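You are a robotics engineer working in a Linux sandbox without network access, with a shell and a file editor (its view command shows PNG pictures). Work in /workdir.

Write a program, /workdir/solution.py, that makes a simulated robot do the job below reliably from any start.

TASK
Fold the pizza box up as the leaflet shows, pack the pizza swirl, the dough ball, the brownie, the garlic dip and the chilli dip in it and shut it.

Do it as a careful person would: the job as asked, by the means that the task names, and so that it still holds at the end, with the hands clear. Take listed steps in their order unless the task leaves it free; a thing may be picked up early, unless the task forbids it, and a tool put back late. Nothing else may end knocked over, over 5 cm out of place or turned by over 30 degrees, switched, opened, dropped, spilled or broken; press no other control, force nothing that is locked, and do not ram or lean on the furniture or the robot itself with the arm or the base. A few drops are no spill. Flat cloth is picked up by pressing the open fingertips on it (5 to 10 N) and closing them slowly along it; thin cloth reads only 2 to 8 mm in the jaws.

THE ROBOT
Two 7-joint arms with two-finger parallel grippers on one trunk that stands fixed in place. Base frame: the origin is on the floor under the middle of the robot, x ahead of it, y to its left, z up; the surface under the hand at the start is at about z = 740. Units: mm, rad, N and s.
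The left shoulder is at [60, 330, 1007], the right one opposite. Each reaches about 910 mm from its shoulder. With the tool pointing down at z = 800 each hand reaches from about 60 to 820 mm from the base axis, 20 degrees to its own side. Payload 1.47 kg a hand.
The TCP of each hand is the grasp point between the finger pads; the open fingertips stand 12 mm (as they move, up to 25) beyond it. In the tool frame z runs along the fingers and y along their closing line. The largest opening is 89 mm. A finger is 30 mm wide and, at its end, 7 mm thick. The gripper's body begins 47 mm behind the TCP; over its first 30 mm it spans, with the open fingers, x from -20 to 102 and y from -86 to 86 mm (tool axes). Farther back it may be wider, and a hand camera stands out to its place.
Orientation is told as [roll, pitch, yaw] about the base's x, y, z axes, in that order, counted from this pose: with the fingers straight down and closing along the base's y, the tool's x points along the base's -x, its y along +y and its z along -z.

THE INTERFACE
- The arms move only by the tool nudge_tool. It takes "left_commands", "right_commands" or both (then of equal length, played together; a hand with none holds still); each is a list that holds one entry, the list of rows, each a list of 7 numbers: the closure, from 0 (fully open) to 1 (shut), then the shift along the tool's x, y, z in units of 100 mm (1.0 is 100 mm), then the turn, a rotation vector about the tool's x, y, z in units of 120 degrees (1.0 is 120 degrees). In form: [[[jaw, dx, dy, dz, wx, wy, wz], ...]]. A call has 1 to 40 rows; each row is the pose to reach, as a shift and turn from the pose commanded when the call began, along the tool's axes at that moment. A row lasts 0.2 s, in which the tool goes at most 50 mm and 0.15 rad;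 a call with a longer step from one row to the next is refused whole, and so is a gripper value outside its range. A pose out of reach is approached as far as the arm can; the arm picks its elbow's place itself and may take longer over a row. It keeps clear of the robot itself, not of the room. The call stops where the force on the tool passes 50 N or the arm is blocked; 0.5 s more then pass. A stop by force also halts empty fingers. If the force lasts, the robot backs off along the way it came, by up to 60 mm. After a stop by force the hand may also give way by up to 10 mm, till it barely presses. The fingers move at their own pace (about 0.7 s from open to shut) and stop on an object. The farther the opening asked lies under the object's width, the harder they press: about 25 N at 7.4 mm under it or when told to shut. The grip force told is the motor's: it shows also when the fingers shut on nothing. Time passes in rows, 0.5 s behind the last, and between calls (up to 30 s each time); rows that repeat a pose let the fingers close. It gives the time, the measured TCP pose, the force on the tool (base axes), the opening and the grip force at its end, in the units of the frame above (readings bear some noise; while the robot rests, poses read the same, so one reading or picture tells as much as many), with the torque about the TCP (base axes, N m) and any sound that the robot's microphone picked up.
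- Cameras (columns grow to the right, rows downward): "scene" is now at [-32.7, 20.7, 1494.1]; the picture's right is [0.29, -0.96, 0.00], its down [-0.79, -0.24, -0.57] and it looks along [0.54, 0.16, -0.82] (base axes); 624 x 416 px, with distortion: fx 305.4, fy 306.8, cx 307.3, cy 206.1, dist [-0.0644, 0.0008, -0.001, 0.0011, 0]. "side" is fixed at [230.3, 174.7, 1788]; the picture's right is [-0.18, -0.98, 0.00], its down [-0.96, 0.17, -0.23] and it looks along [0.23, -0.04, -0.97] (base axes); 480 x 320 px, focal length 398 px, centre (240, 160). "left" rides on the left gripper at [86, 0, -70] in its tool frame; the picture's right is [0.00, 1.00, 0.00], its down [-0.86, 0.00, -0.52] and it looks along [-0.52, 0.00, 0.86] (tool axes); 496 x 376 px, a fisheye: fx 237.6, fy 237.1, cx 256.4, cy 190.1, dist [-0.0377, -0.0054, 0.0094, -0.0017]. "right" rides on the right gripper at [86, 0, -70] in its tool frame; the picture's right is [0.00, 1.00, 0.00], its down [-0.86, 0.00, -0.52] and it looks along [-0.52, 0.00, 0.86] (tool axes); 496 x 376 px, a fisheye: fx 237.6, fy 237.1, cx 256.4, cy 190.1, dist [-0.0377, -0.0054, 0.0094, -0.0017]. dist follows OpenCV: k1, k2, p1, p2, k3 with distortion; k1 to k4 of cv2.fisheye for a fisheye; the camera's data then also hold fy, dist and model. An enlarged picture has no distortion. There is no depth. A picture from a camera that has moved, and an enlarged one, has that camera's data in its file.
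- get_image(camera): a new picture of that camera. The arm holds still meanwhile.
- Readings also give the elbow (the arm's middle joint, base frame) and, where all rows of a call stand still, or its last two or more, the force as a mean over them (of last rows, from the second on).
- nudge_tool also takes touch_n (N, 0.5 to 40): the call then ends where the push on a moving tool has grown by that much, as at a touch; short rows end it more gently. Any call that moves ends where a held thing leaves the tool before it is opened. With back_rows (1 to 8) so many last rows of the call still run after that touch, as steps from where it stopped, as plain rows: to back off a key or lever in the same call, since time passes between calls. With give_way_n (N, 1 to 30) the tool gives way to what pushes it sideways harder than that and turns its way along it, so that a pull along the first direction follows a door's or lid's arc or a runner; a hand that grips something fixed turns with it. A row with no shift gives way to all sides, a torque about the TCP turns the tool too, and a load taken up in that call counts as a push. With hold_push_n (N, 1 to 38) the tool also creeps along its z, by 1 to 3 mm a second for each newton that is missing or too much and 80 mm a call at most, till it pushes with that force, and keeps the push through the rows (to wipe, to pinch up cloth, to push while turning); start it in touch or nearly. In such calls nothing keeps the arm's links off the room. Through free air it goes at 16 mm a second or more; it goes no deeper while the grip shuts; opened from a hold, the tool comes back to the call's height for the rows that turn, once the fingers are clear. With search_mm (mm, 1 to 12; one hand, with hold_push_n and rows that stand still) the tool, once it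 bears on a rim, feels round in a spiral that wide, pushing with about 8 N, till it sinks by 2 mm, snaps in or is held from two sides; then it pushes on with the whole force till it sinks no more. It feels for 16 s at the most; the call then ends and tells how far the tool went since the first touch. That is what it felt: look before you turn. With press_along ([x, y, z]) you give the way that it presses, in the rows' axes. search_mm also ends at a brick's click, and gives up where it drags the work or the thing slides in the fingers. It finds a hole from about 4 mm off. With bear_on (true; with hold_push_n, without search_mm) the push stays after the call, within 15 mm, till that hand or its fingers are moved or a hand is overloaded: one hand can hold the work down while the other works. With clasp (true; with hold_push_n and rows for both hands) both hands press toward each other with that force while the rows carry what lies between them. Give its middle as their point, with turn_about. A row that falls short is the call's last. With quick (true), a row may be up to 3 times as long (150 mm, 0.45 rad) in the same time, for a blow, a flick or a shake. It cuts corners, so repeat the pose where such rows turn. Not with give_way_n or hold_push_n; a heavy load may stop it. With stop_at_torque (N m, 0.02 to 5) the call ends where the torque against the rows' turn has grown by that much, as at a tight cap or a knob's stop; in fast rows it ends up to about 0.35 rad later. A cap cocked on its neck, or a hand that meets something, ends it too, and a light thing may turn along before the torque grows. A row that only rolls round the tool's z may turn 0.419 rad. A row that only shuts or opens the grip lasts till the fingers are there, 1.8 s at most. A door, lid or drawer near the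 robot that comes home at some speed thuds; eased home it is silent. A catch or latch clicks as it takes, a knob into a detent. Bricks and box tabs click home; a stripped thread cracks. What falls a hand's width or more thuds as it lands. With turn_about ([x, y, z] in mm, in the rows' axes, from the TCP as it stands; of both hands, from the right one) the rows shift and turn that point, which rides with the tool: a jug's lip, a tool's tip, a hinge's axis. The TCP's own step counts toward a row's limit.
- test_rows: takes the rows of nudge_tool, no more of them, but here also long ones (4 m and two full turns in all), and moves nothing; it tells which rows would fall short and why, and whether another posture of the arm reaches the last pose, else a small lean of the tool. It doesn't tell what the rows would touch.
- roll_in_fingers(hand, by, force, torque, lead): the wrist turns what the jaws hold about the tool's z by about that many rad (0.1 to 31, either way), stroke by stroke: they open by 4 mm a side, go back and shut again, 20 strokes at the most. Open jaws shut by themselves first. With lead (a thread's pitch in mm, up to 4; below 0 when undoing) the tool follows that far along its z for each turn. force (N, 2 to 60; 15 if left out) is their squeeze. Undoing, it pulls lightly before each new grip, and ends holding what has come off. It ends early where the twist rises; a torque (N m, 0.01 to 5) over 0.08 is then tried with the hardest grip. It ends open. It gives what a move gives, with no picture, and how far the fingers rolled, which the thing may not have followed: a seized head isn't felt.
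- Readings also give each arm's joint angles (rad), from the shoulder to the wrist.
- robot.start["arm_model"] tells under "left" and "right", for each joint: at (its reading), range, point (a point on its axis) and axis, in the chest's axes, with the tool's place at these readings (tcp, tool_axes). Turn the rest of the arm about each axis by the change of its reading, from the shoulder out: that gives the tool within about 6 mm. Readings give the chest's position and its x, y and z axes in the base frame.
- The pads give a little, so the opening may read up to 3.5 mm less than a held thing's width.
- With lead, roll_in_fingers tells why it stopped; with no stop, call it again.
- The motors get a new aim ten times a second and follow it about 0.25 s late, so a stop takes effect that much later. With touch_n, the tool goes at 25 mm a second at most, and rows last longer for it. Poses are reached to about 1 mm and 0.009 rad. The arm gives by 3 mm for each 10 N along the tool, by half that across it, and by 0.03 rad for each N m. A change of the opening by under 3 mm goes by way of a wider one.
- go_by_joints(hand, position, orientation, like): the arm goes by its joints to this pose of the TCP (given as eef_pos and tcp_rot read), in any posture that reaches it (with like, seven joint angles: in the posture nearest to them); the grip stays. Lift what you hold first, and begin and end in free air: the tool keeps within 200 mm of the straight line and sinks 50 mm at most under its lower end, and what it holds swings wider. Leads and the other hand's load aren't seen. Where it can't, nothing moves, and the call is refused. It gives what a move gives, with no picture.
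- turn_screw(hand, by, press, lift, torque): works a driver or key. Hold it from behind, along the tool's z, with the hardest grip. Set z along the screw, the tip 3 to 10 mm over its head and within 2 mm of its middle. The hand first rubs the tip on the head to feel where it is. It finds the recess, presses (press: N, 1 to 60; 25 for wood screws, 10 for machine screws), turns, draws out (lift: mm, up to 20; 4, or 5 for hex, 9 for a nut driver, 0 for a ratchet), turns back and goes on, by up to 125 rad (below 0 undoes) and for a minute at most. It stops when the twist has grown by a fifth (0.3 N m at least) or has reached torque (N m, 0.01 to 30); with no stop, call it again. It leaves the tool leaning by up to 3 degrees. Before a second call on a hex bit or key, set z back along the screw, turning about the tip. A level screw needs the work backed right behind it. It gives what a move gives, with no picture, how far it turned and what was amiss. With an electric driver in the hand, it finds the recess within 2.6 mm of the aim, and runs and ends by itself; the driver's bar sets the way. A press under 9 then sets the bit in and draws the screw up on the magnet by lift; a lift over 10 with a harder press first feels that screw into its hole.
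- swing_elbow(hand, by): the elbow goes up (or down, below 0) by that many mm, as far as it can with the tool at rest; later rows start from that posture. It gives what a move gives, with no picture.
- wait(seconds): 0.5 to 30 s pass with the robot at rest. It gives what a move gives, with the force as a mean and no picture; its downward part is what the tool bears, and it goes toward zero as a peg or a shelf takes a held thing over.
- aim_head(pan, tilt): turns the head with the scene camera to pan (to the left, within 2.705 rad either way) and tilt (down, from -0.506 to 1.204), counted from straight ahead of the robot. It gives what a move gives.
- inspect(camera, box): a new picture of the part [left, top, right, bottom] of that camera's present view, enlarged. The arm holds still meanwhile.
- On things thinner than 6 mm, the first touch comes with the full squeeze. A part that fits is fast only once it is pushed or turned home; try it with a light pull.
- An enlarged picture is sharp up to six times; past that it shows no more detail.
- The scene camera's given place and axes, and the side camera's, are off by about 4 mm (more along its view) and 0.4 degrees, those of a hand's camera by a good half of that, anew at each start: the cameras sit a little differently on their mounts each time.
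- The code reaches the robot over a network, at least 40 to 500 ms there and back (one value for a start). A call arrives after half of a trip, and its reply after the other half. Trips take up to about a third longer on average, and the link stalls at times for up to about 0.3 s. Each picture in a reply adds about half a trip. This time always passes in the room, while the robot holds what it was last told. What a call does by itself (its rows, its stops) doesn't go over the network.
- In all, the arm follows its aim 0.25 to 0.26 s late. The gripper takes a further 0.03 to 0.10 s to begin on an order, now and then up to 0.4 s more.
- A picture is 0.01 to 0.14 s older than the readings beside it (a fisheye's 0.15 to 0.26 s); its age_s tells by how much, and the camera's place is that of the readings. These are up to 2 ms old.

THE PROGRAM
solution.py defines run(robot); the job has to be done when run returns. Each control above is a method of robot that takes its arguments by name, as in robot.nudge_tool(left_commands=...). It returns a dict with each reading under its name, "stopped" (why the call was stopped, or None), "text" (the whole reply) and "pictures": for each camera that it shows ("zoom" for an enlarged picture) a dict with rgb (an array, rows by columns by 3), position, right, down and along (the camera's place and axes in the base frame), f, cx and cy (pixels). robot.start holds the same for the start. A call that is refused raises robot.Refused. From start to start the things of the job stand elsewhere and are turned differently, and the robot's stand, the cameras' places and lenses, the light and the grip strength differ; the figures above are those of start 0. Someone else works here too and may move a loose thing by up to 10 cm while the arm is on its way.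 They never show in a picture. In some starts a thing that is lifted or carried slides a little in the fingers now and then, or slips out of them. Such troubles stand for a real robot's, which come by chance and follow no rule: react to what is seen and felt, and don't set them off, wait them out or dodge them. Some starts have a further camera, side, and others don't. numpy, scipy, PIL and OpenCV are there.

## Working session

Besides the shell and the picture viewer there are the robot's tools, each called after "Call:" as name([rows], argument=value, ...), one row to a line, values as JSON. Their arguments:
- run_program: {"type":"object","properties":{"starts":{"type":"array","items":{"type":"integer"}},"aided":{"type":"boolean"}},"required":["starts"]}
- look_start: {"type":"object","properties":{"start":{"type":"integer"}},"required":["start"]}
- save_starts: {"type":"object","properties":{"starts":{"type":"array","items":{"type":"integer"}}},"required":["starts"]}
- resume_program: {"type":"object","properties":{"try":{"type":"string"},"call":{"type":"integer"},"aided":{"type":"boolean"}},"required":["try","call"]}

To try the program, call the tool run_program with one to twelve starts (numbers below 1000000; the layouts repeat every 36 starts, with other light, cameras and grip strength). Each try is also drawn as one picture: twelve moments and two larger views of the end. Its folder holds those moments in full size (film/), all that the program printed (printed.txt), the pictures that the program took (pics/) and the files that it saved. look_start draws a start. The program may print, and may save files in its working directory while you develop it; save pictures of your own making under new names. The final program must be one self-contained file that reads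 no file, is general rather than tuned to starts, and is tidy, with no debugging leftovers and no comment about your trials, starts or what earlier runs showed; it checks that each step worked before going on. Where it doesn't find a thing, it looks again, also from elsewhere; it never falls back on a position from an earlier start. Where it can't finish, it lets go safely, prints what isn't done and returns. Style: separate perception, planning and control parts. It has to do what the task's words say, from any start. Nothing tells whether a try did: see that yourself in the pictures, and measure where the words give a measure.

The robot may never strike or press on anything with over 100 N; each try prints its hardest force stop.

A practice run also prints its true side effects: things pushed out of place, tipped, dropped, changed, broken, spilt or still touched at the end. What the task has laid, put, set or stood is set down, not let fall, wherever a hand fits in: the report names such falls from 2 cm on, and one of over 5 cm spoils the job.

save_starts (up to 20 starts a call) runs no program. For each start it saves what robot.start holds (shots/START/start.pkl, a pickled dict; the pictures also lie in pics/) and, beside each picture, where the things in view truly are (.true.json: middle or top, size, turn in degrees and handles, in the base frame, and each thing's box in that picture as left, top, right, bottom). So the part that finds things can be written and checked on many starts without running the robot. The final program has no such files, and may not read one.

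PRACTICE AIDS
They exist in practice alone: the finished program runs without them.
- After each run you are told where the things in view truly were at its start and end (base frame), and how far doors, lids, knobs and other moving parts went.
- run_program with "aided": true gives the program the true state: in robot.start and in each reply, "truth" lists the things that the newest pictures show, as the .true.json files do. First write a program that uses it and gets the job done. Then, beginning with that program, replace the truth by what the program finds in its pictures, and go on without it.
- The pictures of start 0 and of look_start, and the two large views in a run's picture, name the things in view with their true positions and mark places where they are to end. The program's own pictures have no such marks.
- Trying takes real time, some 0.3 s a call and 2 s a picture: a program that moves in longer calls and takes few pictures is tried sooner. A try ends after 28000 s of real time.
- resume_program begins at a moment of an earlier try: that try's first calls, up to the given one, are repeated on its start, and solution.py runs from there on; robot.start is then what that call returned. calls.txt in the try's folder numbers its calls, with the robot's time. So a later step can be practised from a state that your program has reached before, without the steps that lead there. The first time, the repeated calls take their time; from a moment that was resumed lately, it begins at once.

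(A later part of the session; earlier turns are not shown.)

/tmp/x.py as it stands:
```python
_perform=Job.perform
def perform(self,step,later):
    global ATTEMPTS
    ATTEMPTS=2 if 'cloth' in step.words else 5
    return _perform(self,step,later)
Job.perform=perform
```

```bash
cd /workdir; cat src/p2_plan.py
```

```text
# =============================================================================================
# Planning
# =============================================================================================

def pose(point, yaw, lean=(0, 0), opening=0.0, pad=0.0):
    """A hand's pose in the box frame, as one array that can be interpolated.

    `point` is the middle between the fingertips or, with `pad` at +-1, the end of one finger's pad.
    `lean` is a level vector: the way and the angle by which the back of the hand leans.
    """
    return np.r_[point, yaw, lean[:2], opening, pad].astype(float)


def pad_pose(point, out, yaw, lean, opening):
    """The pad of the finger on the side `out` ends at `point`, and the hand leans that way."""
    return pose(point, yaw, lean * out, opening, np.sign(out @ turn(Z, yaw) @ Y))


def changed(original, point=None, shift=(0, 0, 0), height=None, opening=None):
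    new = original.copy()
    new[:3] = np.add(original[:3] if point is None else point, shift)
    new[2] = new[2] if height is None else height
    new[6] = new[6] if opening is None else opening
    return new


def pose_to_tool(frame, p):
    rot = frame.axes @ turn(vec(-p[5], p[4], 0), 1) @ turn(Z, p[3]) @ TOOL_DOWN
    return frame.to_base(p[:3]) - rot @ vec(0, p[7] * p[6] / 2, finger_reach(p[6])), rot, p[6]


def tool_to_pose(frame, tcp, rot, opening, pad, yaw_near):
    back = -frame.axes.T @ rot[:, 2]
    lean = np.degrees(np.arccos(np.clip(back[2], -1, 1))) * unit(back[:2])
    upright = turn(vec(lean[1], -lean[0], 0), 1) @ frame.axes.T @ rot @ TOOL_DOWN
    point = frame.from_base(tcp + rot @ vec(0, pad * opening / 2, finger_reach(opening)))
    return pose(point, wrap(np.degrees(np.arctan2(upright[1, 0], upright[0, 0])), yaw_near), lean, opening, pad)


def body_of(p, part):
    """Where a point of the hand is, given in tool axes from between the fingertips."""
    return p[:3] + turn(vec(-p[5], p[4], 0), 1) @ turn(Z, p[3]) @ TOOL_DOWN @ (part - vec(0, p[7] * p[6] / 2, 0))


def line(a, b):
    return np.linspace(a, b, int(np.linalg.norm(np.subtract(a, b)) / 15) + 2)


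def upright(angle):
    return Y * cos(angle) + Z * sin(angle)


# ---- Holding the card down -------------------------------------------------------------------

Hold = namedtuple("Hold", "hand spot force aside")

BACK_HINGE = PANELS["back wall"].hinge
CLEAR_OF_LID = pose((0, -430, 190), -180, (0, -10))

FLOOR_BY_RIGHT = Hold("right", pose((-48, 0, CARD), 0, (-18, 0)), 32, pose((135, 0, 100), -90, opening=40))
FLOOR_BY_LEFT = Hold("left", pose((45, -50, CARD), -180, (18, 0)), 32, pose((-135, -50, 100), -90, opening=40))
TRAY_BY_RIGHT = Hold("right", pose((-10, -30, CARD), 0, (-15, -10)), 34, pose((135, -40, 95), -180))
TRAY_BY_LEFT = Hold("left", pose((0, 45, CARD), -180, (0, 18)), 24, pose((-60, -200, 130), -90))
LID_BY_LEFT = Hold("left", pose((0, -245, CARD), -180, (0, 30)), 35, CLEAR_OF_LID)


def lid_arc(angles):
    """The holding fingertips on the lid, when that and the back wall stand at these angles."""
    return [changed(LID_BY_LEFT.spot, BACK_HINGE + 148.5 * upright(180 - a) + 2 * upright(90 - a)) for a in angles]


# ---- Folding a panel that lies flat ----------------------------------------------------------

FOLD_OPENING = 40.0


class Crease:
    """How one hand folds a panel: the card springs back by about a third, so it is bent well past its place.

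    It is kept at `over` for `seconds`, and has to stay at `least`.
    """

    def __init__(self, name, hold, yaw, over=90, seconds=0, least=0, depth=10, hinge=None, length=None, lean=20):
        panel = PANELS[name]
        self.name, self.hold, self.hand, self.yaw = name, hold, OTHER[hold.hand], yaw
        self.over, self.seconds, self.least = over, seconds, least
        self.depth, self.lean, self.out = depth, lean, panel.out
        self.hinge = panel.hinge * (1, 1, 0) if hinge is None else vec(*hinge, 0)
        self.length = length or panel.length

    def along(self, angle):
        return self.out * cos(angle) + Z * sin(angle)

    def pad_at(self, point, lean=None):
        return pad_pose(point, self.out, self.yaw, self.lean if lean is None else lean, FOLD_OPENING)

    def beside(self, gap, height, lean=None):
        return self.pad_at(self.hinge + self.out * (self.length + gap) + height * Z, lean)

    def behind(self, angle):
        """The pad behind the panel when that stands at this angle."""
        lean = max(self.lean, min(20, angle / 7))
        contact = max(angle, 90 - lean)
        edge = self.hinge + CARD / 2 * Z + self.length * self.along(angle)
        return self.pad_at(edge - self.depth * self.along(contact) + CARD / 2 * self.along(contact - 90), lean)

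    def sweep(self, start, end):
        return [self.behind(a) for a in np.linspace(start, end, int(abs(end - start) / 9) + 2)]


FAR_SIDE = Crease("far side", FLOOR_BY_RIGHT, -90, over=154, seconds=10, least=50, depth=12)
NEAR_SIDE = Crease("near side", FLOOR_BY_LEFT, -90, over=154, seconds=10, least=50, depth=12, hinge=(-91.5, -50))
INNER_WALL = Crease("inner wall", TRAY_BY_RIGHT, -180, hinge=(0, 151), length=55.7)
BACK_WALL = Crease("back wall", TRAY_BY_LEFT, -180, over=110, depth=20, length=276, lean=45)
NEAR_WING = Crease("near wing", LID_BY_LEFT, -270, over=164, seconds=5, least=50, lean=13)
FAR_WING = Crease("far wing", LID_BY_LEFT, -270, over=164, seconds=5, least=50)
FLAP = Crease("flap", LID_BY_LEFT, -180, over=100, seconds=2, least=20)

EARS = {"near back ear": TRAY_BY_LEFT, "far back ear": TRAY_BY_LEFT,
        "far front ear": TRAY_BY_RIGHT, "near front ear": TRAY_BY_RIGHT}


def ear_path(name):
    """Shut fingers sweep an ear of a standing side wall far in: the way down to it, in, and out again."""
    side, end = 1 if "far" in name else -1, 1 if "front" in name else -1

    def behind(angle, gap=0.0, height=14):
        along, normal = vec(-side * sin(angle), end * cos(angle), 0), vec(side * cos(angle), end * sin(angle), 0)
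        point = vec(92 * side, 93.3 * end, height) + 35 * along + normal * (gap + 1.5 + np.abs(normal) @ (15, 11, 0))
        lean = 8 if name == "near front ear" else 10 * side * np.clip(angle / 90, 0, 1)
        return pose(point, -180 if end > 0 else 0, (lean, 8 * end))

    return ([behind(-50, 9, 85), behind(-50, 9)],
            [behind(a) for a in list(range(-45, 0, 15)) + list(range(0, 156, 5))],
            [behind(a) for a in range(155, 69, -10)] + [behind(70, 25), behind(70, 25, 85)])


# ---- The double front wall -------------------------------------------------------------------

def on_inner_wall(front, top, inner, distance):
    """A point of the inner wall's outer face, at these angles of the three creases."""
    total = front + top + inner
    return (PANELS["front wall"].hinge + 53 * upright(front) + 6.8 * upright(front + top)
            + distance * upright(total) + CARD / 2 * upright(total - 90))


def front_pose(point, opening, lean):
    return pad_pose(point, Y, -180, lean, opening)


def front_raise_path():
    """One pad goes under the lifted inner wall and creases the front wall upright: the way under, up and off."""
    under = [front_pose((0, 214, 7), 40, 20), front_pose((0, 196, 7), 40, 20)]
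    up = [front_pose(on_inner_wall(a, 12, 22, 28), 40, 35 - a / 7) for a in range(10, 91, 10)]
    away = [front_pose(on_inner_wall(a, 12, 22, 28), 40, 22) for a in range(90, 39, -10)]
    return under, up, away + [front_pose((0, 195, 78), 46, 25), front_pose((25, 220, 75), 46, 28)]


def front_roll_path():
    """The outer pad stays at the front wall while the inner fingertip rolls the inner wall over the ears."""
    def stage(front, top, inner, distance, lean, opening=None):
        tip = on_inner_wall(front, top, inner, distance) + 48 * X
        opening = opening or (97.5 - tip[1]) / cos(lean)
        return front_pose(tip + opening * upright(-lean), opening, lean)

    return ([front_pose((48, 220, 75), 46, 28), front_pose((48, 212, 46), 46, 30)]
            + [stage(a, 13, 10, 26, lean, 46) for a, lean in ((50, 48), (60, 55), (75, 55), (85, 55))],
            [stage(90, *s) for s in ((28, 17, 26, 55, 44), (40, 19, 26, 46, 42), (50, 20, 27, 38), (62, 21, 29, 30),
                                     (73, 22, 33, 22), (83, 25, 38, 14), (88, 32, 42, 8), (88, 47, 44, 3), (88, 66, 45, 0))])


FRONT_SQUEEZING = [front_pose((48, 98.5, 13), 33, 0), front_pose((48, 98.5, 15), 22, 0), front_pose((48, 98.5, 22), 6.5, 0)]
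ROUND_FRONT_WALL = pose((48, 93.3, 22), -180, (15, 0), 6.5)
ON_FRONT_WALL = pose((-52, 90, 57), -90, (-10, -18))


# ---- Packing ---------------------------------------------------------------------------------

SLOTS = {"brownie": (0, 32), "pizza swirl": (33, -35), "dough ball": (-33, -35),
         "garlic dip": (-52, 32), "chilli dip": (52, 32)}
CARRY_HEIGHT = 76.0
TRAY_WALLS = np.concatenate([line((-92, 92 * s, 0), (92, 92 * s, 0)) for s in (-1, 1)]
                            + [line((92 * s, -92, 0), (92 * s, 92, 0)) for s in (-1, 1)])

Grasp = namedtuple("Grasp", "yaw tilt width")


def gripping(point, yaw, tilt, opening):
    """A pose that is tilted about the line along which the fingers close."""
    return pose(point, yaw, tilt * turn(Z, yaw) @ X, opening)


def choose_grasp(name, sighting, frame, shoulder, obstacles, wall):
    """A grasp in base axes, within reach here and over the box, clear of the wall and of these (point, radius) obstacles."""
    food, away = FOODS[name], sighting.point - shoulder
    natural = np.degrees(np.arctan2(away[1], away[0])) - 180
    turns = [(natural + a, food.length) for a in range(-130, 131, 10)]
    if name == "brownie":
        turns = [(wrap(sighting.yaw + a, natural), food.length if a % 180 else food.width) for a in range(0, 360, 90)]

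    def cost(grasp):
        p = gripping(sighting.point * (1, 1, 0), grasp.yaw, grasp.tilt, grasp.width + 20)
        fingers = [body_of(p, vec(x, s * (grasp.width / 2 + 16), 0)) for s in (-1, 1) for x in (-12, 12)]
        gap = min([np.linalg.norm((f - point)[:2]) - radius for f in fingers for point, radius in obstacles] + [15])
        to_wall = min(wall - body_of(p, part)[1] - radius for part, radius in HAND_PARTS)
        at_slot = frame.to_base(body_of(gripping((*SLOTS[name], 0), -180, grasp.tilt, grasp.width), WRIST))
        span, slot_span = (np.linalg.norm((wrist - shoulder)[:2]) for wrist in (body_of(p, WRIST), at_slot))
        to_side = 70 - SLOTS[name][0] * np.sign(-grasp.tilt) - abs(grasp.tilt)
        lacking = sum(max(0, -room) for room in (to_wall - 8, REACH - 20 - span, span - NEAREST, REACH - slot_span,
                                                 slot_span - NEAREST - 30, to_side, 150 - abs(grasp.yaw - natural)))
        return 30 * lacking - 10 * gap + 0.2 * abs(grasp.yaw - natural) + 2 * abs(grasp.tilt)

    return min((Grasp(yaw, tilt, width) for yaw, width in turns for tilt in range(-36, 37, 4)), key=cost)


def fits_in_box(name, x, y, contents):
    """Whether a food that lies there is on the box's floor and leaves room for the lid's wings and flap."""
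    radius = FOODS[name].length / 2
    return (max(abs(x), y, -y - 12) + radius < 82
            and all(np.hypot(x - u, y - v) > radius + FOODS[n].width / 2 - 9 for n, (u, v) in contents.items()))


def choose_slot(name, contents):
    """The place nearest to the food's own slot at which it and the fingers keep clear of what is in the box."""
    radius = FOODS[name].length / 2
    x, y = np.mgrid[-52:53, -50:46]
    cost = 0.1 * np.hypot(x - SLOTS[name][0], y - SLOTS[name][1]) + 9 * np.maximum(abs(x) + radius - 76, 0)
    for other, (u, v) in contents.items():
        from_body = np.hypot(x - u, y - v) - radius
        from_fingers = np.hypot(np.maximum(abs(x - u) - 15, 0), np.maximum(abs(abs(y - v) - radius - 6) - 6, 0))
        cost += np.maximum(FOODS[other].width / 2 + 3 - np.minimum(from_body, from_fingers), 0)
    return vec(x.flat[np.argmin(cost)], y.flat[np.argmin(cost)])


# ---- Shutting --------------------------------------------------------------------------------

LID_HINGE = BACK_HINGE + 53 * Z
SHUT_HEIGHT = 56.0


def shut_fingers_on(point, normal, lean):
    """The right hand's shut fingers, leaning back, against a panel's face at `point`."""
    back, side = upright(90 + lean), upright(lean)
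    stand_off = max(abs(half * side @ normal) - k * back @ normal for k, half in ((0, 6.5), (8.5, 13)))
    return pad_pose(point + normal * (CARD / 2 + stand_off), -Y, -180, lean, 0)


def under_lid(angle):
    return shut_fingers_on(BACK_HINGE + 222 * upright(180 - angle), upright(270 - angle), min(60, 15 + 2 * angle))


def on_lid(slope, distance, opening, lean):
    """The right hand's upper finger on the lid; as it opens, the lower finger gets behind the back wall."""
    point, normal = LID_HINGE + distance * upright(slope), upright(slope + 90)
    if opening == 0:
        return shut_fingers_on(point, normal, lean)
    point = point + normal * (CARD / 2 + 7 * max(0, sin(slope - lean))) - opening * upright(lean)
    return pad_pose(point, -Y, -180, lean, opening)


def on_flap(slope, angle, distance, lean):
    """The left hand's lower pad on the flap."""
    point = LID_HINGE + 183.3 * upright(slope) + distance * upright(slope - angle)
    return front_pose(point + CARD / 2 * upright(slope - angle + 90), 30, lean)


def on_lid_end(height, opening, lean):
    """The left hand's upper fingertip on the lid, near the flap."""
    return front_pose(vec(0, 66, height) + opening * upright(-lean), opening, lean)


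BEFORE_FRONT_WALL = pose((0, 120, 38), -180, (0, 60))
LID_LOWERING = [on_lid(*s) for s in ((78, 162, 0, 60), (65, 150, 0, 55), (55, 140, 0, 48), (47, 128, 20, 42),
                                     (40, 105, 60, 34), (33, 82, 85, 28), (25, 71, 83, 37))]
OFF_LID = [pad_pose((0, -125, 45), -Y, -180, 37, 85), pad_pose((0, -220, 160), -Y, -180, 20, 85)]
FLAP_TUCKING = [on_flap(*s) for s in ((25, 70, 23, 50), (23, 90, 23, 50), (21, 110, 23, 55), (18, 124, 23, 60),
                                      (14, 125, 21, 60), (11, 123, 20, 60))]
LID_PRESSING = [on_lid_end(*s) for s in ((90, 27, 60), (83, 24, 60), (79, 28, 38), (76, 36, 20), (72, 52, 12))]


# ---- Where the box has to lie ----------------------------------------------------------------

Needs = namedtuple("Needs", "clear borne off_edge wrists hold")

TRAY = ["floor", "back wall", "lid", "flap", "far wing", "near wing"]
DRAG_SPOTS = {"left": pose((0, 122, CARD), -180, (0, 15)), "right": pose((0, -123, CARD), -180, (0, -8))}
PULL_GRIP = pose((0, 93.3, 22), -180, opening=5)


def needs_of(panels, hold, poses, clear=(), borne=(), off_edge=()):
    """What a step asks of the box's place.

    These `panels` and the `clear` points keep off other things, the `borne` points lie over the table,
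    the `off_edge` points lie well on or well off it, and the hands reach these `poses` and can press for the `hold`.
    """
    rim = np.concatenate([PANELS[name].rim + 4 * PANELS[name].normal for name in panels])
    rim = np.r_[rim[flat_depth(Frame(), rim) < 0][::6], line((-100, 105, 0), (100, 105, 0))]
    wrists = {hand: np.array([body_of(p, WRIST) for p in poses.get(hand, []) + [hold.spot] * (hand == hold.hand)])
              for hand in HANDS}
    borne = np.vstack([(-60, 90, 0), (-60, -90, 0), hold.spot[:3] - 20 * X, *borne])
    return Needs(np.vstack([rim, *clear]), borne, np.reshape(off_edge, (-1, 3)), wrists, hold)


def crease_needs(crease, panels, room, breadth=45):
    """For folding a panel: the hand wants `room` beyond its edge, over this `breadth` to either side."""
    edge, across = crease.hinge + crease.length * crease.out, np.cross(Z, crease.out)
    beyond = edge + room * crease.out
    return needs_of(panels, crease.hold, {crease.hand: [crease.beside(9, 5), crease.behind(crease.over)]},
                    [line(beyond - breadth * across, beyond + breadth * across)],
                    off_edge=line(edge - 15 * across, edge + 15 * across))


def ear_needs(name):
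    hold, (down, inward, _) = EARS[name], ear_path(name)
    around = [down[1][:3] + 40 * turn(Z, a) @ X for a in range(0, 360, 45)] + [body_of(down[1], 70 * X)]
    return needs_of(PANELS, hold, {OTHER[hold.hand]: down + inward[::6]}, around)


def front_needs():
    catch, roll = front_roll_path()
    return needs_of(PANELS, TRAY_BY_RIGHT, {"left": [INNER_WALL.beside(9, 5)] + catch + roll[::2], "right": [ON_FRONT_WALL]},
                    [line((-25, 235, 0), (25, 235, 0))], [ON_FRONT_WALL[:3] - 15 * X])


def packing_needs():
    over_near_slot = pose((-52, 32, 0), -180, (-15, 0))
    return needs_of(TRAY, TRAY_BY_LEFT, {"left": FLAP_TUCKING + [BEFORE_FRONT_WALL, over_near_slot],
                                         "right": LID_LOWERING + [under_lid(20), under_lid(90)]},
                    [line((-40, 150, 0), (40, 150, 0))], [(-100, 96, 0), (-100, -96, 0)])


def leeway(room, arms, needs, origins, yaw, misses):
    """For boxes at these origins, the least room in mm that any of the needs has to spare.

    Each of the `misses`, poses that a hand has failed to reach, asks for more to spare in reach.
    """
    def at(points):
        return origins[:, None] + points @ turn(Z, yaw).T

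    from_edge = room.inland(at(needs.off_edge))
    spare = [np.minimum(gap, 3 * gap + 14) for gap in (room.clearance(at(needs.clear)), room.inland(at(needs.borne)))]
    spare.append(np.maximum(from_edge - 22, -10 - from_edge))
    lever = np.linalg.norm((at(needs.hold.spot[:3]) - arms[needs.hold.hand].shoulder)[..., :2], axis=-1)
    spare.append(0.3 * (FIRM_REACH - lever))
    for hand, wrists in needs.wrists.items():
        wrists = at(wrists)
        own, other = (np.linalg.norm((wrists - arms[h].shoulder)[..., :2], axis=-1) for h in (hand, OTHER[hand]))
        reach = np.min([REACH - own, own - NEAREST, other - 185, wrists[..., 0] - 155], 0)
        spare += [(reach - 50 * misses) / (1 + misses), room.wall - 72 - wrists[..., 1]]
    return np.concatenate(spare, axis=1).min(1, initial=3 * (16 - abs(yaw)))


def choose_place(room, arms, needs, now, misses):
    """The place that serves the longest run of steps with these needs, with the most to spare."""
    origins = table_grid(np.arange(300, 660, 5.0), np.arange(-20, 340, 5.0), 0).reshape(-1, 3)
    yaws = np.arange(-12, 13, 4)
    score = -0.1 * yaws[:, None] ** 2 - 0.03 * np.linalg.norm(origins - now.origin, axis=1)
    score += 0.3 * np.minimum(room.inland(origins) - 160, 0)
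    serves = np.ones(score.shape, bool)
    for need in needs:
        spare = np.array([leeway(room, arms, need, origins, yaw, misses) for yaw in yaws])
        serves &= spare > min(1, spare.max() - 4)
        if not serves.any():
            break
        score += serves * (200 + np.minimum(spare, 15))
    i, j = np.unravel_index(np.argmax(score), score.shape)
    return Frame(*origins[j, :2], yaws[i])


CLOTH_SLACK = 75.0


def cloth_pulls(room, frame):
    """For each cloth on the lid, in base axes: where to pinch it beside the card, and where to draw that to and back to."""
    spots = np.mgrid[-190:191:4, -420:-340:3, 0:1].reshape(3, -1).T
    swept = spots[:, None] + line((-45, 0, 0), (45, 0, 0))
    cost = 1000 * (flat_depth(Frame(), swept + 20 * Y).max(1) > 0) - 50 * (room.clearance(frame.to_base(swept)) < 0).mean(1)
    pulls = []
    for overlap in sorted(room.on_blank, key=len, reverse=True):
        spot = spots[np.argmin(cost + np.linalg.norm(spots - overlap.mean(0), axis=1))]
        way = (overlap[:, 1].max() - spot[1] + CLOTH_SLACK) * Y
        pull = [pose(frame.to_base(spot - share * way) * (1, 1, 0), frame.yaw - 270, opening=80) for share in (0, 1, 0.35)]
        if len(overlap) > 5 and overlap[:, 1].max() < -260 and all(np.linalg.norm(pull[0] - p[0]) > 100 for p in pulls):
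            pulls.append(pull)
    return pulls


def slide_path(grip, frame, goal, overshoot=0.0):
    """The poses of a hand that stays on its spot of the box while the box goes to the goal, and `overshoot` mm on."""
    path, gap = [], frame.gap(goal)
    for share in np.linspace(0, 1 + overshoot / gap, int(gap / 20) + 2)[1:]:
        swing = share * wrap(goal.yaw - frame.yaw)
        stage = Frame(frame.x + share * (goal.x - frame.x), frame.y + share * (goal.y - frame.y), frame.yaw + swing)
        path.append(pose(frame.from_base(stage.to_base(grip[:3])), grip[3] + swing, turn(Z, swing)[:2, :2] @ grip[4:6], grip[6]))
    return path
```

```bash
cd /workdir; cat src/p0_model.py; ls runs/074_start93 runs/074_start93/* | head -40; ls /tmp/x.py
```

```text
"""Fold a flat pizza box, pack five things in it and shut it, with two arms.

The file has five parts: models (card, arms), perception, planning, control and the job.

Box frame: origin on the table under the middle of the box's floor, Y toward the front wall,
X toward the far side wall, Z up. Lengths are in mm, angles in degrees, forces in N.
"""
import re
from collections import namedtuple
from contextlib import suppress
from functools import partial

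import cv2
import numpy as np
from scipy.ndimage import maximum_filter1d
from scipy.optimize import least_squares
from scipy.spatial.transform import Rotation

# =============================================================================================
# Models
# =============================================================================================

HANDS = ("left", "right")
OTHER = {"left": "right", "right": "left"}
TABLE_Z = 740.0
CARD = 3.0
X, Y, Z = np.eye(3)


class Trouble(Exception):
    """A step did not work."""


class OutOfReach(Trouble):
    """A hand fell short of its pose."""


def vec(*values):
    return np.array(values, float)


def sin(angle):
    return np.sin(np.radians(angle))


def cos(angle):
    return np.cos(np.radians(angle))


def unit(v):
    return v / np.maximum(np.linalg.norm(v, axis=-1, keepdims=True), 1e-9)


def turn(axis, angle):
    return Rotation.from_rotvec(np.asarray(axis) * np.radians(angle)).as_matrix()


def wrap(angle, middle=0.0):
    return (angle - middle + 180) % 360 - 180 + middle


class Frame:
    """A place and a heading on the table."""

    def __init__(self, x=0.0, y=0.0, yaw=0.0):
        self.x, self.y, self.yaw = x, y, yaw
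        self.origin = vec(x, y, TABLE_Z)
        self.axes = turn(Z, yaw)

    def to_base(self, points):
        return np.asarray(points, float) @ self.axes.T + self.origin

    def from_base(self, points):
        return (np.asarray(points, float) - self.origin) @ self.axes

    def gap(self, other):
        """How far the two frames' boxes lie apart, the turn counted at the lid."""
        return np.hypot(self.x - other.x, self.y - other.y) + 4 * abs(wrap(self.yaw - other.yaw))


class Panel:
    """One flat piece of the blank, with the crease that joins it to its parent."""

    def __init__(self, parent, hinge, out, outline):
        self.parent, self.hinge, self.out = parent, vec(*hinge, CARD / 2), out
        self.outline = np.array(outline, float)
        self.length = np.max((self.outline - self.hinge[:2]) @ out[:2])
        sense = np.sign(cv2.contourArea(self.outline.astype(np.float32), True))
        rim, normal = [], []
        for a, b in zip(self.outline, np.roll(self.outline, -1, 0)):
            count = max(1, round(np.linalg.norm(b - a) / 4))
            along = unit(b - a)
            rim += [a + (b - a) * (i + 0.5) / count for i in range(count)]
            normal += [sense * vec(along[1], -along[0])] * count
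        self.rim = np.c_[rim, np.zeros(len(rim))]
        self.normal = np.c_[normal, np.zeros(len(rim))]
        low, high = self.outline.min(0), self.outline.max(0)
        grid = np.mgrid[low[0] + 2:high[0]:7, low[1] + 2:high[1]:7].reshape(2, -1).T
        inner = [p for p in grid if cv2.pointPolygonTest(self.outline.astype(np.float32), tuple(p), True) > 1.5]
        self.face = np.c_[np.r_[inner, (self.rim - 1.5 * self.normal)[:, :2]], np.full(len(inner) + len(rim), CARD / 2)]


def die_cut():
    """The blank's panels, parents first."""
    def strip(half, y0, y1):
        return [(-half, y0), (half, y0), (half, y1), (-half, y1)]

    tabbed = [(87.2, 206.7), (67, 206.7), (65, 209.8), (36, 209.8), (34, 206.7)]
    panels = {
        "floor": Panel(None, (0, 0), Y, strip(91.5, -96.5, 96.5)),
        "front wall": Panel("floor", (0, 96.5), Y, strip(92.5, 96.5, 149.5)),
        "wall top": Panel("front wall", (0, 149.5), Y, strip(88.7, 149.5, 156.3)),
        "inner wall": Panel("wall top", (0, 156.3), Y, [(-87.2, 156.3), (87.2, 156.3)] + tabbed + [(-x, y) for x, y in tabbed[::-1]]),
        "back wall": Panel("floor", (0, -96.5), -Y, strip(91.4, -149.7, -96.5)),
        "lid": Panel("back wall", (0, -149.7), -Y, strip(88.2, -333, -149.7)),
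        "flap": Panel("lid", (0, -333), -Y, [(-82, -333), (82, -333), (70.5, -377.5), (-70.5, -377.5)]),
    }
    side = [(91.5, -93.5), (144.4, -93.5), (144.4, 93.5), (91.5, 93.5)]
    ear = [(94.8, 93.3), (142.4, 93.3), (142.4, 133), (132.6, 153), (94.8, 153)]
    wing = [(87, -156), (97, -158.4), (105, -164.5), (114, -174), (123, -188.5), (131.8, -205), (131.8, -309),
            (87, -326)]
    for name, s in (("far", 1), ("near", -1)):
        panels[f"{name} side"] = Panel("floor", (91.5 * s, 0), s * X, np.multiply(side, (s, 1)))
        panels[f"{name} wing"] = Panel("lid", (87 * s, -260), s * X, np.multiply(wing, (s, 1)))
        for end, e in (("front", 1), ("back", -1)):
            panels[f"{name} {end} ear"] = Panel(f"{name} side", (118 * s, 93.3 * e), e * Y, np.multiply(ear, (s, e)))
    return panels


PANELS = die_cut()


def folded(angles):
    """For each panel, the rotation and shift that carry it from the flat blank to its place."""
    places = {}
    for name, panel in PANELS.items():
        rot, shift = places.get(panel.parent, (np.eye(3), np.zeros(3)))
        own = turn(np.cross(panel.out, Z), angles.get(name, 0.0))
        places[name] = rot @ own, rot @ (panel.hinge - own @ panel.hinge) + shift
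    return places


def placed(places, name, points):
    rot, shift = places[name]
    return points @ rot.T + shift


def carried_by(name):
    """A panel and all that hang on it."""
    return [name] + [n for child, p in PANELS.items() if p.parent == name for n in carried_by(child)]


Food = namedtuple("Food", "length width height")
FOODS = {
    "pizza swirl": Food(53, 53, 23),
    "dough ball": Food(46, 46, 29),
    "brownie": Food(48, 42, 21),
    "garlic dip": Food(47, 47, 24),
    "chilli dip": Food(47, 47, 24),
}
BOARD = 10.0

TOOL_DOWN = np.diag([-1.0, 1.0, -1.0])
FULL_OPENING = 89.0
WRIST = vec(0, 0, -271)
HAND_PARTS = [(WRIST, 55), (vec(86, 0, -90), 30), (vec(-70, 0, -120), 24), (vec(0, 48, -85), 38), (vec(0, -48, -85), 38),
              (vec(0, 55, -45), 20), (vec(0, -55, -45), 20)]
NEAREST, FIRM_REACH, REACH = 230.0, 665.0, 715.0
MOST_YIELD = 32.0


def finger_reach(opening):
    """How far the fingertips stand beyond the TCP: the fingers swing on parallel links."""
    return np.sqrt(55 ** 2 - (opening / 2 - 9.035) ** 2) - 30.04


class ArmModel:
    """Kinematics and springiness of one arm."""

    JOINT_GIVE = vec(0.8, 1.2, 1.3, 0.8, 1.5, 2.0, 1.0) * 1e-6

    def __init__(self, start, hand):
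        model, chest = start["arm_model"][hand], vec(*start["chest position"])
        self.zero, self.axes = vec(*model["at"]), unit(np.array(model["axis"], float))
        self.points = np.array(model["point"]) + chest
        self.tcp = vec(*model["tcp"]) + chest
        self.shoulder = self.points[0]

    def chain(self, joints):
        """The joints' axes and points, and the TCP, at these joint angles."""
        rot, shift, axes, points = np.eye(3), np.zeros(3), [], []
        for axis, point, change in zip(self.axes, self.points, np.array(joints) - self.zero):
            axes.append(rot @ axis)
            points.append(rot @ point + shift)
            step = Rotation.from_rotvec(axes[-1] * change).as_matrix()
            rot, shift = step @ rot, step @ (shift - points[-1]) + points[-1]
        return np.array(axes), np.array(points), rot @ self.tcp + shift

    def unrolled(self, joints):
        """Joint angles that leave the tool where it is and take the roll out of the upper arm."""
        joints = np.array(joints)
        for steps_left in range(20, 0, -1):
            axes, points, tcp = self.chain(joints)
            idle = np.linalg.svd(np.r_[np.cross(axes, tcp - points).T / 300, axes.T])[2][-1]
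            joints -= idle * np.clip(joints[2] / idle[2] / steps_left, -0.15, 0.15)
        return joints

    def give(self, joints):
        """How far the tool yields to a force, in mm per N, as a matrix in base axes."""
        axes, points, tcp = self.chain(joints)
        jacobian = np.cross(axes, tcp + 22 * unit(tcp - points[6]) - points).T
        return jacobian @ np.diag(self.JOINT_GIVE) @ jacobian.T + 0.2 * np.eye(3)


def tool_pose(reading, hand):
    rot = Rotation.from_euler("xyz", reading[f"{hand}_tcp_rot"]).as_matrix() @ TOOL_DOWN
    return vec(*reading[f"{hand}_eef_pos"]), rot


def robot_capsules(arms, reading):
    """Both arms and grippers as (end, end, radius, owner), for telling what they hide."""
    capsules = []
    for hand, arm in arms.items():
        _, p, _ = arm.chain(reading[f"{hand}_joint angles"])
        tcp, rot = tool_pose(reading, hand)
        half = reading[f"{hand}_width"] / 2
        capsules += [(p[0] - 270 * Z, p[0], 75, None), (p[0], p[3], 85, None), (p[3], p[4], 95, None),
                     (p[4], p[6], 65, hand)]
        parts = [((0, -35, -72), (0, 35, -72), 38, None), ((0, -25, -120), (0, 25, -120), 42, hand),
                 ((86, 0, -70), (30, 0, -110), 24, hand), ((-70, 0, -100), (-30, 0, -120), 24, hand)]
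        for s in (-1, 1):
            parts += [((0, s * (half + 4), 16), (0, s * (half + 8), -20), 19, None),
                      ((0, s * (half + 14), -20), (0, s * (half / 2 + 36), -50), 22, None)]
        capsules += [(tcp + rot @ a, tcp + rot @ b, r, owner) for a, b, r, owner in parts]
    return capsules
runs/074_start93/calls.txt
runs/074_start93/calls_log.txt
runs/074_start93/film.png
runs/074_start93/looks.pkl
runs/074_start93/out.txt
runs/074_start93/printed.txt
runs/074_start93/solution.py
runs/074_start93/state_0.bin
runs/074_start93/state_1.bin
runs/074_start93/survey.pkl

runs/074_start93:
calls.txt
calls_log.txt
film.png
looks.pkl
out.txt
printed.txt
solution.py
state_0.bin
state_1.bin
survey.pkl
/tmp/x.py
```

```bash
cd /workdir; cat src/p1_see.py
```

```text
# =============================================================================================
# Perception
# =============================================================================================

class View:
    """One picture with its camera. `mounts` holds each camera's estimated mounting error."""

    def __init__(self, camera, picture, reading, arms, mounts):
        self.camera, self.data, self.mounts = camera, picture, mounts
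        self.rgb = cv2.GaussianBlur(picture["rgb"].astype(np.float32), (0, 0), 0.7)
        self.warmth = (self.rgb[..., 0] - self.rgb[..., 2]) / (self.rgb.sum(-1) + 15)
        self.axes = np.array([picture[k] for k in ("right", "down", "along")], float)
        self.position = vec(*picture["position"])
        self.capsules = [c[:3] for c in robot_capsules(arms, reading) if c[3] != camera]

    def rays(self, points):
        error = self.mounts[self.camera]
        return ((points - self.position) @ self.axes.T - error[:3]) @ turn(error[3:], 1)

    def project(self, points):
        x, y, z = np.moveaxis(self.rays(points), -1, 0)
        data = self.data
        if data.get("model") == "fisheye":
            r = np.maximum(np.hypot(x, y), 1e-9)
            t = np.minimum(np.arctan2(r, z), 1.5)
            scale = t * (1 + sum(k * t ** (2 * i + 2) for i, k in enumerate(data["dist"]))) / r
            u, v = x * scale, y * scale
        else:
            u, v = np.clip(x / np.maximum(z, 1), -1.8, 1.8), np.clip(y / np.maximum(z, 1), -1.8, 1.8)
            if "dist" in data:
                k1, k2, p1, p2, k3 = data["dist"]
                r2 = u * u + v * v
                radial = 1 + k1 * r2 + k2 * r2 ** 2 + k3 * r2 ** 3
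                u, v = (u * radial + 2 * p1 * u * v + p2 * (r2 + 2 * u * u),
                        v * radial + p1 * (r2 + 2 * v * v) + 2 * p2 * u * v)
        return np.stack([data["f"] * u + data["cx"], data.get("fy", data["f"]) * v + data["cy"]], -1)

    def pixels_per_mm(self, points):
        return self.data["f"] / np.linalg.norm(points - self.position, axis=-1)

    def sees(self, points):
        """Which points lie in the picture and are not hidden by the robot."""
        size = np.array(self.rgb.shape[1::-1])
        pixels = self.project(points)
        ok = np.all((pixels > 3) & (pixels < size - 4), -1)
        if self.data.get("model") == "fisheye":
            ok &= unit(self.rays(points))[..., 2] > cos(58)
        sight = points - self.position
        length = np.linalg.norm(sight, axis=-1)
        sight = sight / length[..., None]
        for a, b, radius in self.capsules:
            for centre in np.linspace(a, b, int(2 * np.linalg.norm(b - a) / radius) + 2) - self.position:
                depth = np.clip(sight @ centre, 0, length)
                ok &= centre @ centre - 2 * depth * (sight @ centre) + depth ** 2 > radius ** 2
        return ok

    @staticmethod
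    def sample(image, pixels):
        grid = pixels.astype(np.float32).reshape(len(pixels), -1, 2)
        values = cv2.remap(image, grid, None, cv2.INTER_LINEAR, borderMode=cv2.BORDER_REPLICATE)
        return values.reshape(pixels.shape[:-1] + image.shape[2:])

    def cardness(self, frame):
        """A picture that is 1 on brown card and 0 on grey things, scaled by the levels near the box."""
        points = frame.to_base(np.mgrid[-200:200:8, -380:260:8, 2:3].reshape(3, -1).T)
        warmth = self.sample(self.warmth, self.project(points))[self.sees(points)]
        if len(warmth) < 50:
            return np.zeros_like(self.warmth)
        grey = np.percentile(self.warmth[self.rgb.sum(-1) > 100], 10)
        brown = grey + 0.18
        for _ in range(3):
            warm = warmth > (grey + brown) / 2
            grey = np.median(warmth[~warm]) if (~warm).sum() > 20 else grey
            brown = np.median(warmth[warm]) if warm.sum() > 20 else brown
        return (self.warmth - grey) / max(brown - grey, 0.12)

    def colours(self, points):
        """log(R/B), log(R/G) and the log of the brightness at these points."""
        r, g, b = np.moveaxis(np.log(self.sample(self.rgb, self.project(points)) + 4), -1, 0)
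        return np.stack([r - b, r - g, (r + g + b) / 3], -1)

    def silhouette(self, frame, angles, names):
        mask, places = np.zeros(self.warmth.shape, np.uint8), folded(angles)
        for name in names:
            for height in (0, CARD):
                pixels = self.project(frame.to_base(placed(places, name, PANELS[name].rim + height * Z)))
                cv2.fillPoly(mask, [np.round(pixels * 8).astype(np.int32)], 255, shift=3)
        return mask


def table_grid(xs, ys, height):
    """Base-frame points of a level grid; rows run along x."""
    return np.stack(np.broadcast_arrays(xs[:, None], ys[None, :], TABLE_Z + height), -1).astype(float)


def search_box(views, angles, guess, yaws, radius):
    """Coarse pose of the box: its shadow on the table plane is matched to where the card shows."""
    step, half = 4.0, 420
    xs = guess.x + np.arange(-half - radius, half + radius + 1, step)
    ys = guess.y + np.arange(-half - radius, half + radius + 1, step)
    grid, places = table_grid(xs, ys, CARD), folded(angles)
    evidence = [((2 * np.clip(v.sample(v.cardness(guess), v.project(grid)), 0, 1) - 1) * v.sees(grid)).astype(np.float32)
                for v in views]
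    best = (-np.inf, guess)
    for yaw in yaws:
        frame, score = Frame(guess.x, guess.y, yaw), 0
        for view, seen in zip(views, evidence):
            shape = np.zeros((int(2 * half / step) + 1,) * 2, np.float32)
            for name, panel in PANELS.items():
                points = frame.to_base(placed(places, name, panel.rim + CARD * Z))
                drop = np.maximum(view.position[2] - points[:, 2:], 20)
                shadow = view.position + (points - view.position) * (view.position[2] - TABLE_Z - CARD) / drop
                cells = (shadow - frame.origin + half)[:, 1::-1] / step
                cv2.fillPoly(shape, [np.round(cells).astype(np.int32)], 1)
            score = score + cv2.matchTemplate(seen, 2 * shape - cv2.dilate(shape, np.ones((11, 11))), cv2.TM_CCORR)
        i, j = np.unravel_index(np.argmax(score), score.shape)
        if score[i, j] > best[0]:
            best = (score[i, j], Frame(xs[i] + half, ys[j] + half, yaw))
    return best[1]


Edges = namedtuple("Edges", "view points normals pixels weights expected")


def match_edges(view, frame, angles, firm, gate):
    """Finds in the picture the outline of the firm panels, within `gate` mm of where it is expected."""
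    places, cardness = folded(angles), view.cardness(frame)
    low, high, outer, ahead = (np.concatenate([placed(places, n, offset(PANELS[n])) for n in firm]) for offset in (
        lambda p: p.rim, lambda p: p.rim + CARD * Z, lambda p: p.rim + p.normal,
        lambda p: p.rim + np.cross(Z, p.normal)))
    at_low, at_high, at_outer, at_ahead = (view.project(frame.to_base(p)) for p in (low, high, outer, ahead))
    normals = unit(at_ahead - at_low)[:, ::-1] * (1, -1)
    normals *= np.sign(np.sum(normals * (at_outer - at_low), 1))[:, None]
    upper = (np.sum(normals * (at_high - at_low), 1) > 0)[:, None]
    points, pixels = np.where(upper, high, low), np.where(upper, at_high, at_low)
    scale = view.pixels_per_mm(frame.to_base(points))
    span = np.maximum(2.5 * scale, 2.0)

    def along(image, offsets):
        return view.sample(image, pixels[:, None] + normals[:, None] * offsets[..., None])

    loose = view.silhouette(frame, angles, [n for n in PANELS if n not in firm])
    clear = view.sample(cv2.distanceTransform(255 - loose, cv2.DIST_L2, 3), pixels) > 10 * scale
    keep = along(view.silhouette(frame, angles, firm), span[:, None] * vec(0.7, 1.5, 3)).max(1) < 128
    keep &= clear & view.sees(frame.to_base(points))
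    offsets = np.maximum(gate * scale, 1.5)[:, None] * np.linspace(-1, 1, 25)
    level = along(cardness, offsets) - 0.5
    falls = (level[:, :-1] > 0) & (level[:, 1:] <= 0)
    falls &= (along(cardness, offsets - span[:, None]) > 0.65)[:, :-1]
    falls &= (along(cardness, offsets + span[:, None]) < 0.35)[:, 1:]
    i, k = np.arange(len(points)), np.argmin(np.where(falls, np.abs(offsets[:, :-1]), np.inf), 1)
    share = level[i, k] / np.maximum(level[i, k] - level[i, k + 1], 1e-6)
    found = pixels + normals * (offsets[i, k] + share * (offsets[i, k + 1] - offsets[i, k]))[:, None]
    ok = keep & falls.any(1)
    return Edges(view, points[ok], normals[ok], found[ok], 1 / np.hypot(0.4, 0.5 * scale[ok]), keep.sum())


def fit_box(views, angles, firm, guess, calibrate=False):
    """The pose that lays the model's outline on the pictures' edges, or None where they don't bear it out.

    With `calibrate`, the mounting errors of the cameras are fitted along with it.
    """
    mounts = views[0].mounts
    cameras = sorted({v.camera for v in views}) if calibrate else []
    spread = np.concatenate([[30, 30, 10]] + [vec(3, 3, 3, 0.3, 0.3, 0.3) * (0.6 if c in HANDS else 1) for c in cameras])
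    prior = np.r_[guess.x, guess.y, guess.yaw, np.zeros(6 * len(cameras))]
    values = np.concatenate([prior[:3]] + [mounts[c] for c in cameras])

    def misfit(trial, matches):
        for i, camera in enumerate(cameras):
            mounts[camera] = trial[3 + 6 * i:9 + 6 * i]
        frame = Frame(*trial[:3])
        errors = np.concatenate([np.sum((m.view.project(frame.to_base(m.points)) - m.pixels) * m.normals, 1) * m.weights
                                 for m in matches])
        return np.r_[errors / (1 + errors ** 2 / 2) ** 0.25 / 3, (trial - prior) / spread]

    for gate in (14, 8, 4, 2.5):
        matches = [match_edges(v, Frame(*values[:3]), angles, firm, gate) for v in views]
        result = least_squares(misfit, values, args=(matches,), x_scale=spread, max_nfev=12)
        values = result.x
    misfit(values, matches)
    doubt = np.sqrt(np.diag(np.linalg.inv(result.jac[:, :3].T @ result.jac[:, :3])))
    share = sum(len(m.points) for m in matches) / max(1, sum(m.expected for m in matches))
    return Frame(*values[:3]) if share > 0.45 and max(doubt[0], doubt[1], 3 * doubt[2]) < 1.0 else None


def possible_angles(views, frame, angles, name, candidates):
    """The candidate angles at which a panel would not cover anything that shows as bare table."""
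    pictures = [v.cardness(frame) for v in views]
    bare = []
    for angle in candidates:
        places = folded({**angles, name: angle})
        parts = [name] if "side" in name else [n for n in carried_by(name) if "wing" not in n or n == name]
        points = frame.to_base(np.concatenate([placed(places, n, PANELS[n].face) for n in parts]))
        misses = np.any([(v.sample(c, v.project(points)) < 0.3) & v.sees(points) for v, c in zip(views, pictures)], 0)
        bare.append(misses.mean())
    return candidates[np.array(bare) < min(bare) + 0.02]


def blur(image, sigma):
    return cv2.GaussianBlur(image, (0, 0), sigma)


def ramp(values, zero, one):
    return np.clip((values - zero) / (one - zero), 0, 1)


def flat_depth(frame, points):
    """How deep points of the table lie inside the flat blank's outline; negative outside."""
    cell, corner = 2.0, vec(-200, -430)
    mask = np.zeros((200, 350), np.uint8)
    for panel in PANELS.values():
        cv2.fillPoly(mask, [np.round((panel.outline - corner)[:, ::-1] / cell).astype(np.int32)], 1)
    mask = cv2.morphologyEx(mask, cv2.MORPH_CLOSE, np.ones((5, 5)))
    depth = cv2.distanceTransform(mask, cv2.DIST_L2, 3) - cv2.distanceTransform(1 - mask, cv2.DIST_L2, 3)
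    return cell * View.sample(depth, (frame.from_base(points)[..., :2] - corner)[..., ::-1] / cell)


def table_tints(views, frame):
    """For each camera, the colour of the bare table around the flat blank."""
    points = frame.to_base(np.mgrid[-190:190:5, -400:240:5, 0:1].reshape(3, -1).T)
    points = points[np.abs(flat_depth(frame, points) + 20) < 14]
    return {camera: np.median(np.concatenate([v.colours(points)[v.sees(points)] for v in views if v.camera == camera]), 0)
            for camera in {v.camera for v in views}}


class Room:
    """The table's near edge, the wall at its left end and what stands on it, seen while the blank lies flat."""

    CELL = 4.0

    def __init__(self, views, frame, tints):
        self.xs, self.ys = np.arange(80, 1000, self.CELL), np.arange(-600, 800, self.CELL)
        grid = table_grid(self.xs, self.ys, 0)
        depth = flat_depth(frame, grid)
        seen = [cv2.erode(v.sees(grid).astype(np.uint8), np.ones((3, 3))) > 0 for v in views]
        colours = [blur(v.colours(grid) - tints[v.camera], 0.8) for v in views]
        self.edge, self.slope = self.find_edge(seen, colours, depth, frame)
        self.wall = self.find_wall(views)
        plain, odd = np.zeros(depth.shape), np.zeros(depth.shape)
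        for visible, colour in zip(seen, colours):
            table = np.hypot(colour[..., 0], colour[..., 1]) < 0.045
            card = np.hypot(colour[..., 0] - 0.52, colour[..., 1] - 0.2) < 0.12
            between = (np.abs(colour[..., 1] - 0.385 * colour[..., 0]) < 0.03) & (colour[..., 0] < 0.6)
            usual = np.where(np.abs(depth) < 9, between, np.where(depth > 0, card, table))
            plain += visible & usual
            odd += visible & ~usual
        blocked = ((odd > 1.5 * plain) & (self.inland(grid) > 12)).astype(np.uint8)
        blocked = cv2.morphologyEx(blocked, cv2.MORPH_OPEN, np.ones((4, 4)))
        self.blocked = cv2.morphologyEx(blocked, cv2.MORPH_CLOSE, np.ones((7, 7)))
        count, things = cv2.connectedComponents(self.blocked * (depth > 3))
        self.on_blank = [frame.from_base(grid[things == i]) for i in range(1, count)]
        self.distance = self.CELL * (cv2.distanceTransform(1 - self.blocked, cv2.DIST_L2, 5)
                                     - cv2.distanceTransform(self.blocked, cv2.DIST_L2, 5))

    def find_edge(self, seen, colours, depth, frame):
        """The farthest long line short of the blank's middle at which the picture turns from dark to light."""
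        usable = [visible & (depth < -8) for visible in seen]
        rise = sum(ok * np.clip(np.gradient(c[..., 2], axis=0), 0, 0.08) for ok, c in zip(usable, colours))
        rise = (rise / np.maximum(sum(usable), 1)).astype(np.float32)
        slopes, starts = np.linspace(-0.2, 0.2, 41), np.arange(100, frame.x - 20, 2.0)
        rows = (starts[:, None, None] + slopes[:, None] * self.ys - self.xs[0]) / self.CELL
        score = View.sample(rise, np.stack(np.broadcast_arrays(np.arange(len(self.ys)), rows), -1)).sum(-1)
        slope = np.argmax(score.max(0))
        line = score[:, slope]
        peaks = (line > 0.5 * line.max()) & (line >= np.roll(line, 1)) & (line >= np.roll(line, -1))
        return starts[peaks][-1], slopes[slope]

    def find_wall(self, views):
        """The y of the wall's foot: the farthest dark line that the left hand sees; far off if there is none."""
        ys = np.arange(400, 900, 2.0)
        grid = table_grid(self.edge + np.arange(30, 500, 8.0), ys, 0)
        dips = []
        for view in (v for v in views if v.camera == "left"):
            hidden = ~view.sees(grid)
            light = np.ma.median(np.ma.array(view.colours(grid)[..., 2], mask=hidden | (hidden.mean(0) > 0.7)), axis=0)
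            dips.append(np.minimum(light[:-36], light[36:]) - light[18:-18])
        dip = np.ma.mean(np.ma.stack(dips), axis=0).filled(0)
        peaks = (dip > max(0.1, 0.6 * dip.max())) & (dip == maximum_filter1d(dip, 25))
        return ys[18:-18][peaks][-1] + 4 if peaks.any() else ys[-1]

    def inland(self, points):
        """How far points lie beyond the table's near edge."""
        return points[..., 0] - self.edge - self.slope * points[..., 1]

    def clearance(self, points):
        """How far points lie from the nearest thing on the table."""
        i = np.clip(np.round((points[..., 0] - self.xs[0]) / self.CELL).astype(int), 0, len(self.xs) - 1)
        j = np.clip(np.round((points[..., 1] - self.ys[0]) / self.CELL).astype(int), 0, len(self.ys) - 1)
        return self.distance[i, j]


Sighting = namedtuple("Sighting", "point yaw score")


def food_likeness(name, colour, cell):
    """How much each pixel looks like the top of this food, or like the rim of this dip."""
    if name in ("pizza swirl", "dough ball"):
        colour = blur(colour, 2 / cell)
    warm, red, light = np.moveaxis(colour, -1, 0)
    redder_than_card = red - 0.385 * warm
    if name == "pizza swirl":
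        return ramp(warm, 0.62, 0.85) * ramp(red, 0.28, 0.36)
    if name == "dough ball":
        return ramp(warm, 0.54, 0.66) * ramp(redder_than_card, 0.025, -0.005) * ramp(red, 0.17, 0.21)
    if name == "brownie":
        dark, on_card = ramp(light - blur(light, 40 / cell), -0.15, -0.4), ramp(blur(warm, 40 / cell), 0.3, 0.4)
        return ramp(redder_than_card, 0.03, 0.07) * np.maximum(dark, on_card * ramp(redder_than_card, 0.4, 0.3))
    return ramp(-red, 0.02, 0.14) if name == "garlic dip" else ramp(redder_than_card, 0.06, 0.2)


def food_pattern(name, yaw, cell):
    """A filter that adds up what belongs to the food and takes off what lies beside it."""
    food = FOODS[name]
    x, y = cell * np.mgrid[-int(44 / cell):int(44 / cell) + 1, -int(44 / cell):int(44 / cell) + 1]
    beyond = np.hypot(x, y) - food.length / 2
    if name == "brownie":
        beyond = np.maximum(abs(x * cos(yaw) + y * sin(yaw)) - food.length / 2,
                            abs(y * cos(yaw) - x * sin(yaw)) - food.width / 2)
    own = ramp(beyond, 0, -2) * (ramp(beyond, -7, -5) if "dip" in name else 1)
    beside = ramp(beyond, -1, 1) * (beyond < 8) + ((beyond < -9) if "dip" in name else 0)
    return (own / own.sum() - beside / beside.sum()).astype(np.float32)


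def find_food(views, tints, name, around, radius, ground=BOARD):
    """The best sighting of a food within `radius` of a base-frame point, or None."""
    cell, food = 1.0 if radius < 100 else 2.0, FOODS[name]
    xs, ys = (c + np.arange(-radius - 45, radius + 46, cell) for c in around[:2])
    grid = table_grid(xs, ys, ground + food.height * (1 if "dip" in name else 0.55))
    likeness, weight = 0, 1e-6
    for view in views:
        sharpness = view.sees(grid) * view.pixels_per_mm(grid) ** 2
        likeness = likeness + sharpness * food_likeness(name, view.colours(grid) - tints[view.camera], cell)
        weight = weight + sharpness
    likeness = (likeness / weight).astype(np.float32)
    best = None
    for yaw in (range(0, 180, 3 if radius < 100 else 15) if name == "brownie" else [0]):
        score = cv2.filter2D(likeness, -1, food_pattern(name, yaw, cell), borderType=cv2.BORDER_CONSTANT)
        score[np.hypot(grid[..., 0] - around[0], grid[..., 1] - around[1]) > radius] = 0
        i, j = np.unravel_index(np.argmax(score), score.shape)
        if score[i, j] > (best.score if best else 0.42):
            best = Sighting(grid[i, j], yaw, score[i, j])
    return best


class Eyes:
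    """Takes the pictures and keeps track of the box: its pose and the angles of its creases."""

    def __init__(self, robot, arms):
        self.robot, self.arms, self.reading = robot, arms, robot.start
        self.mounts = {camera: np.zeros(6) for camera in ("scene",) + HANDS}
        self.frame, self.angles, self.firm, self.lid_down = Frame(450, 100, 0), {}, list(PANELS), False
        self.tints, self.room, self.scene = {}, None, None

    def view(self, camera):
        picture = self.robot.get_image(camera=camera)["pictures"][camera]
        view = View(camera, picture, self.reading, self.arms, self.mounts)
        if camera == "scene":
            self.scene = view
        return view

    def close_up(self, points):
        """An enlarged scene picture that holds these base-frame points."""
        size = np.array(self.scene.rgb.shape[1::-1])
        pixels = self.scene.project(points)
        half = size / 2 * np.clip(np.max(np.ptp(pixels, axis=0) / size) * 1.15, 0.17, 1)
        middle = np.clip((pixels.min(0) + pixels.max(0)) / 2, half, size - half)
        reply = self.robot.inspect(camera="scene", box=[int(v) for v in np.r_[middle - half, middle + half]])
        return View("scene", reply["pictures"]["zoom"], self.reading, self.arms, self.mounts)

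    def model(self):
        """The creases' angles and the panels that can be measured by. Pressing the lid flat may tip the tray up."""
        if self.lid_down and "back wall" in self.angles:
            return {**self.angles, "back wall": 0, "lid": 0}, [n for n in carried_by("lid") if n == "lid" or n not in self.angles]
        return self.angles, self.firm

    def box_views(self, hands=HANDS):
        angles, firm = self.model()
        outline = np.concatenate([placed(folded(angles), name, PANELS[name].rim) for name in firm])
        return [self.close_up(self.frame.to_base(outline))] + [self.view(hand) for hand in hands]

    def find_blank(self):
        """Searches the table for the flat blank; tells whether it was found."""
        views = [self.view(camera) for camera in self.mounts]
        guess = search_box(views, {}, self.frame, np.arange(-88, 89, 4), 360)
        frame = fit_box(views, {}, self.firm, guess, calibrate=True)
        self.frame = frame or self.frame
        return views if frame else None

    def calibrate(self, views):
        """Fits the cameras' mounts to pictures of the flat blank, and maps the table around it."""
        frame = fit_box(views, {}, self.firm, self.frame, calibrate=True)
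        if frame:
            self.frame, self.tints = frame, table_tints(views, frame)
            self.room = Room(views, frame, self.tints)
        return frame is not None

    def locate(self, cameras=HANDS, held=False):
        """Measures the box's pose anew and gives the pictures.

        A box that is held down keeps its pose if too little of it shows. A free one is searched for; None if in vain.
        """
        views = self.box_views(cameras)
        frame = fit_box(views, *self.model(), self.frame)
        if held and (frame is None or frame.gap(self.frame) > 25):
            return views
        if frame is None:
            wide = [self.view("scene")] + views[1:]
            guess = search_box(wide, self.angles, self.frame, self.frame.yaw + np.arange(-42, 43, 3), 140)
            frame = fit_box(wide, self.angles, self.firm, guess)
        self.frame = frame or self.frame
        return views if frame else None

    def angle_range(self, views, name, lowest=0, highest=130):
        """The least and the greatest angle at which the pictures allow a panel to stand."""
        allowed = possible_angles(views, self.frame, self.model()[0], name, np.arange(lowest, highest + 1, 2))
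        return allowed.min(), allowed.max()

    def mark(self, angles, firm=False):
        """Notes new angles of creases, and whether those panels stand exactly enough to measure the box by."""
        self.angles.update(angles)
        moved = [n for name in angles for n in carried_by(name)]
        self.firm = [n for n in self.firm if n not in moved] + (list(angles) if firm else [])
```

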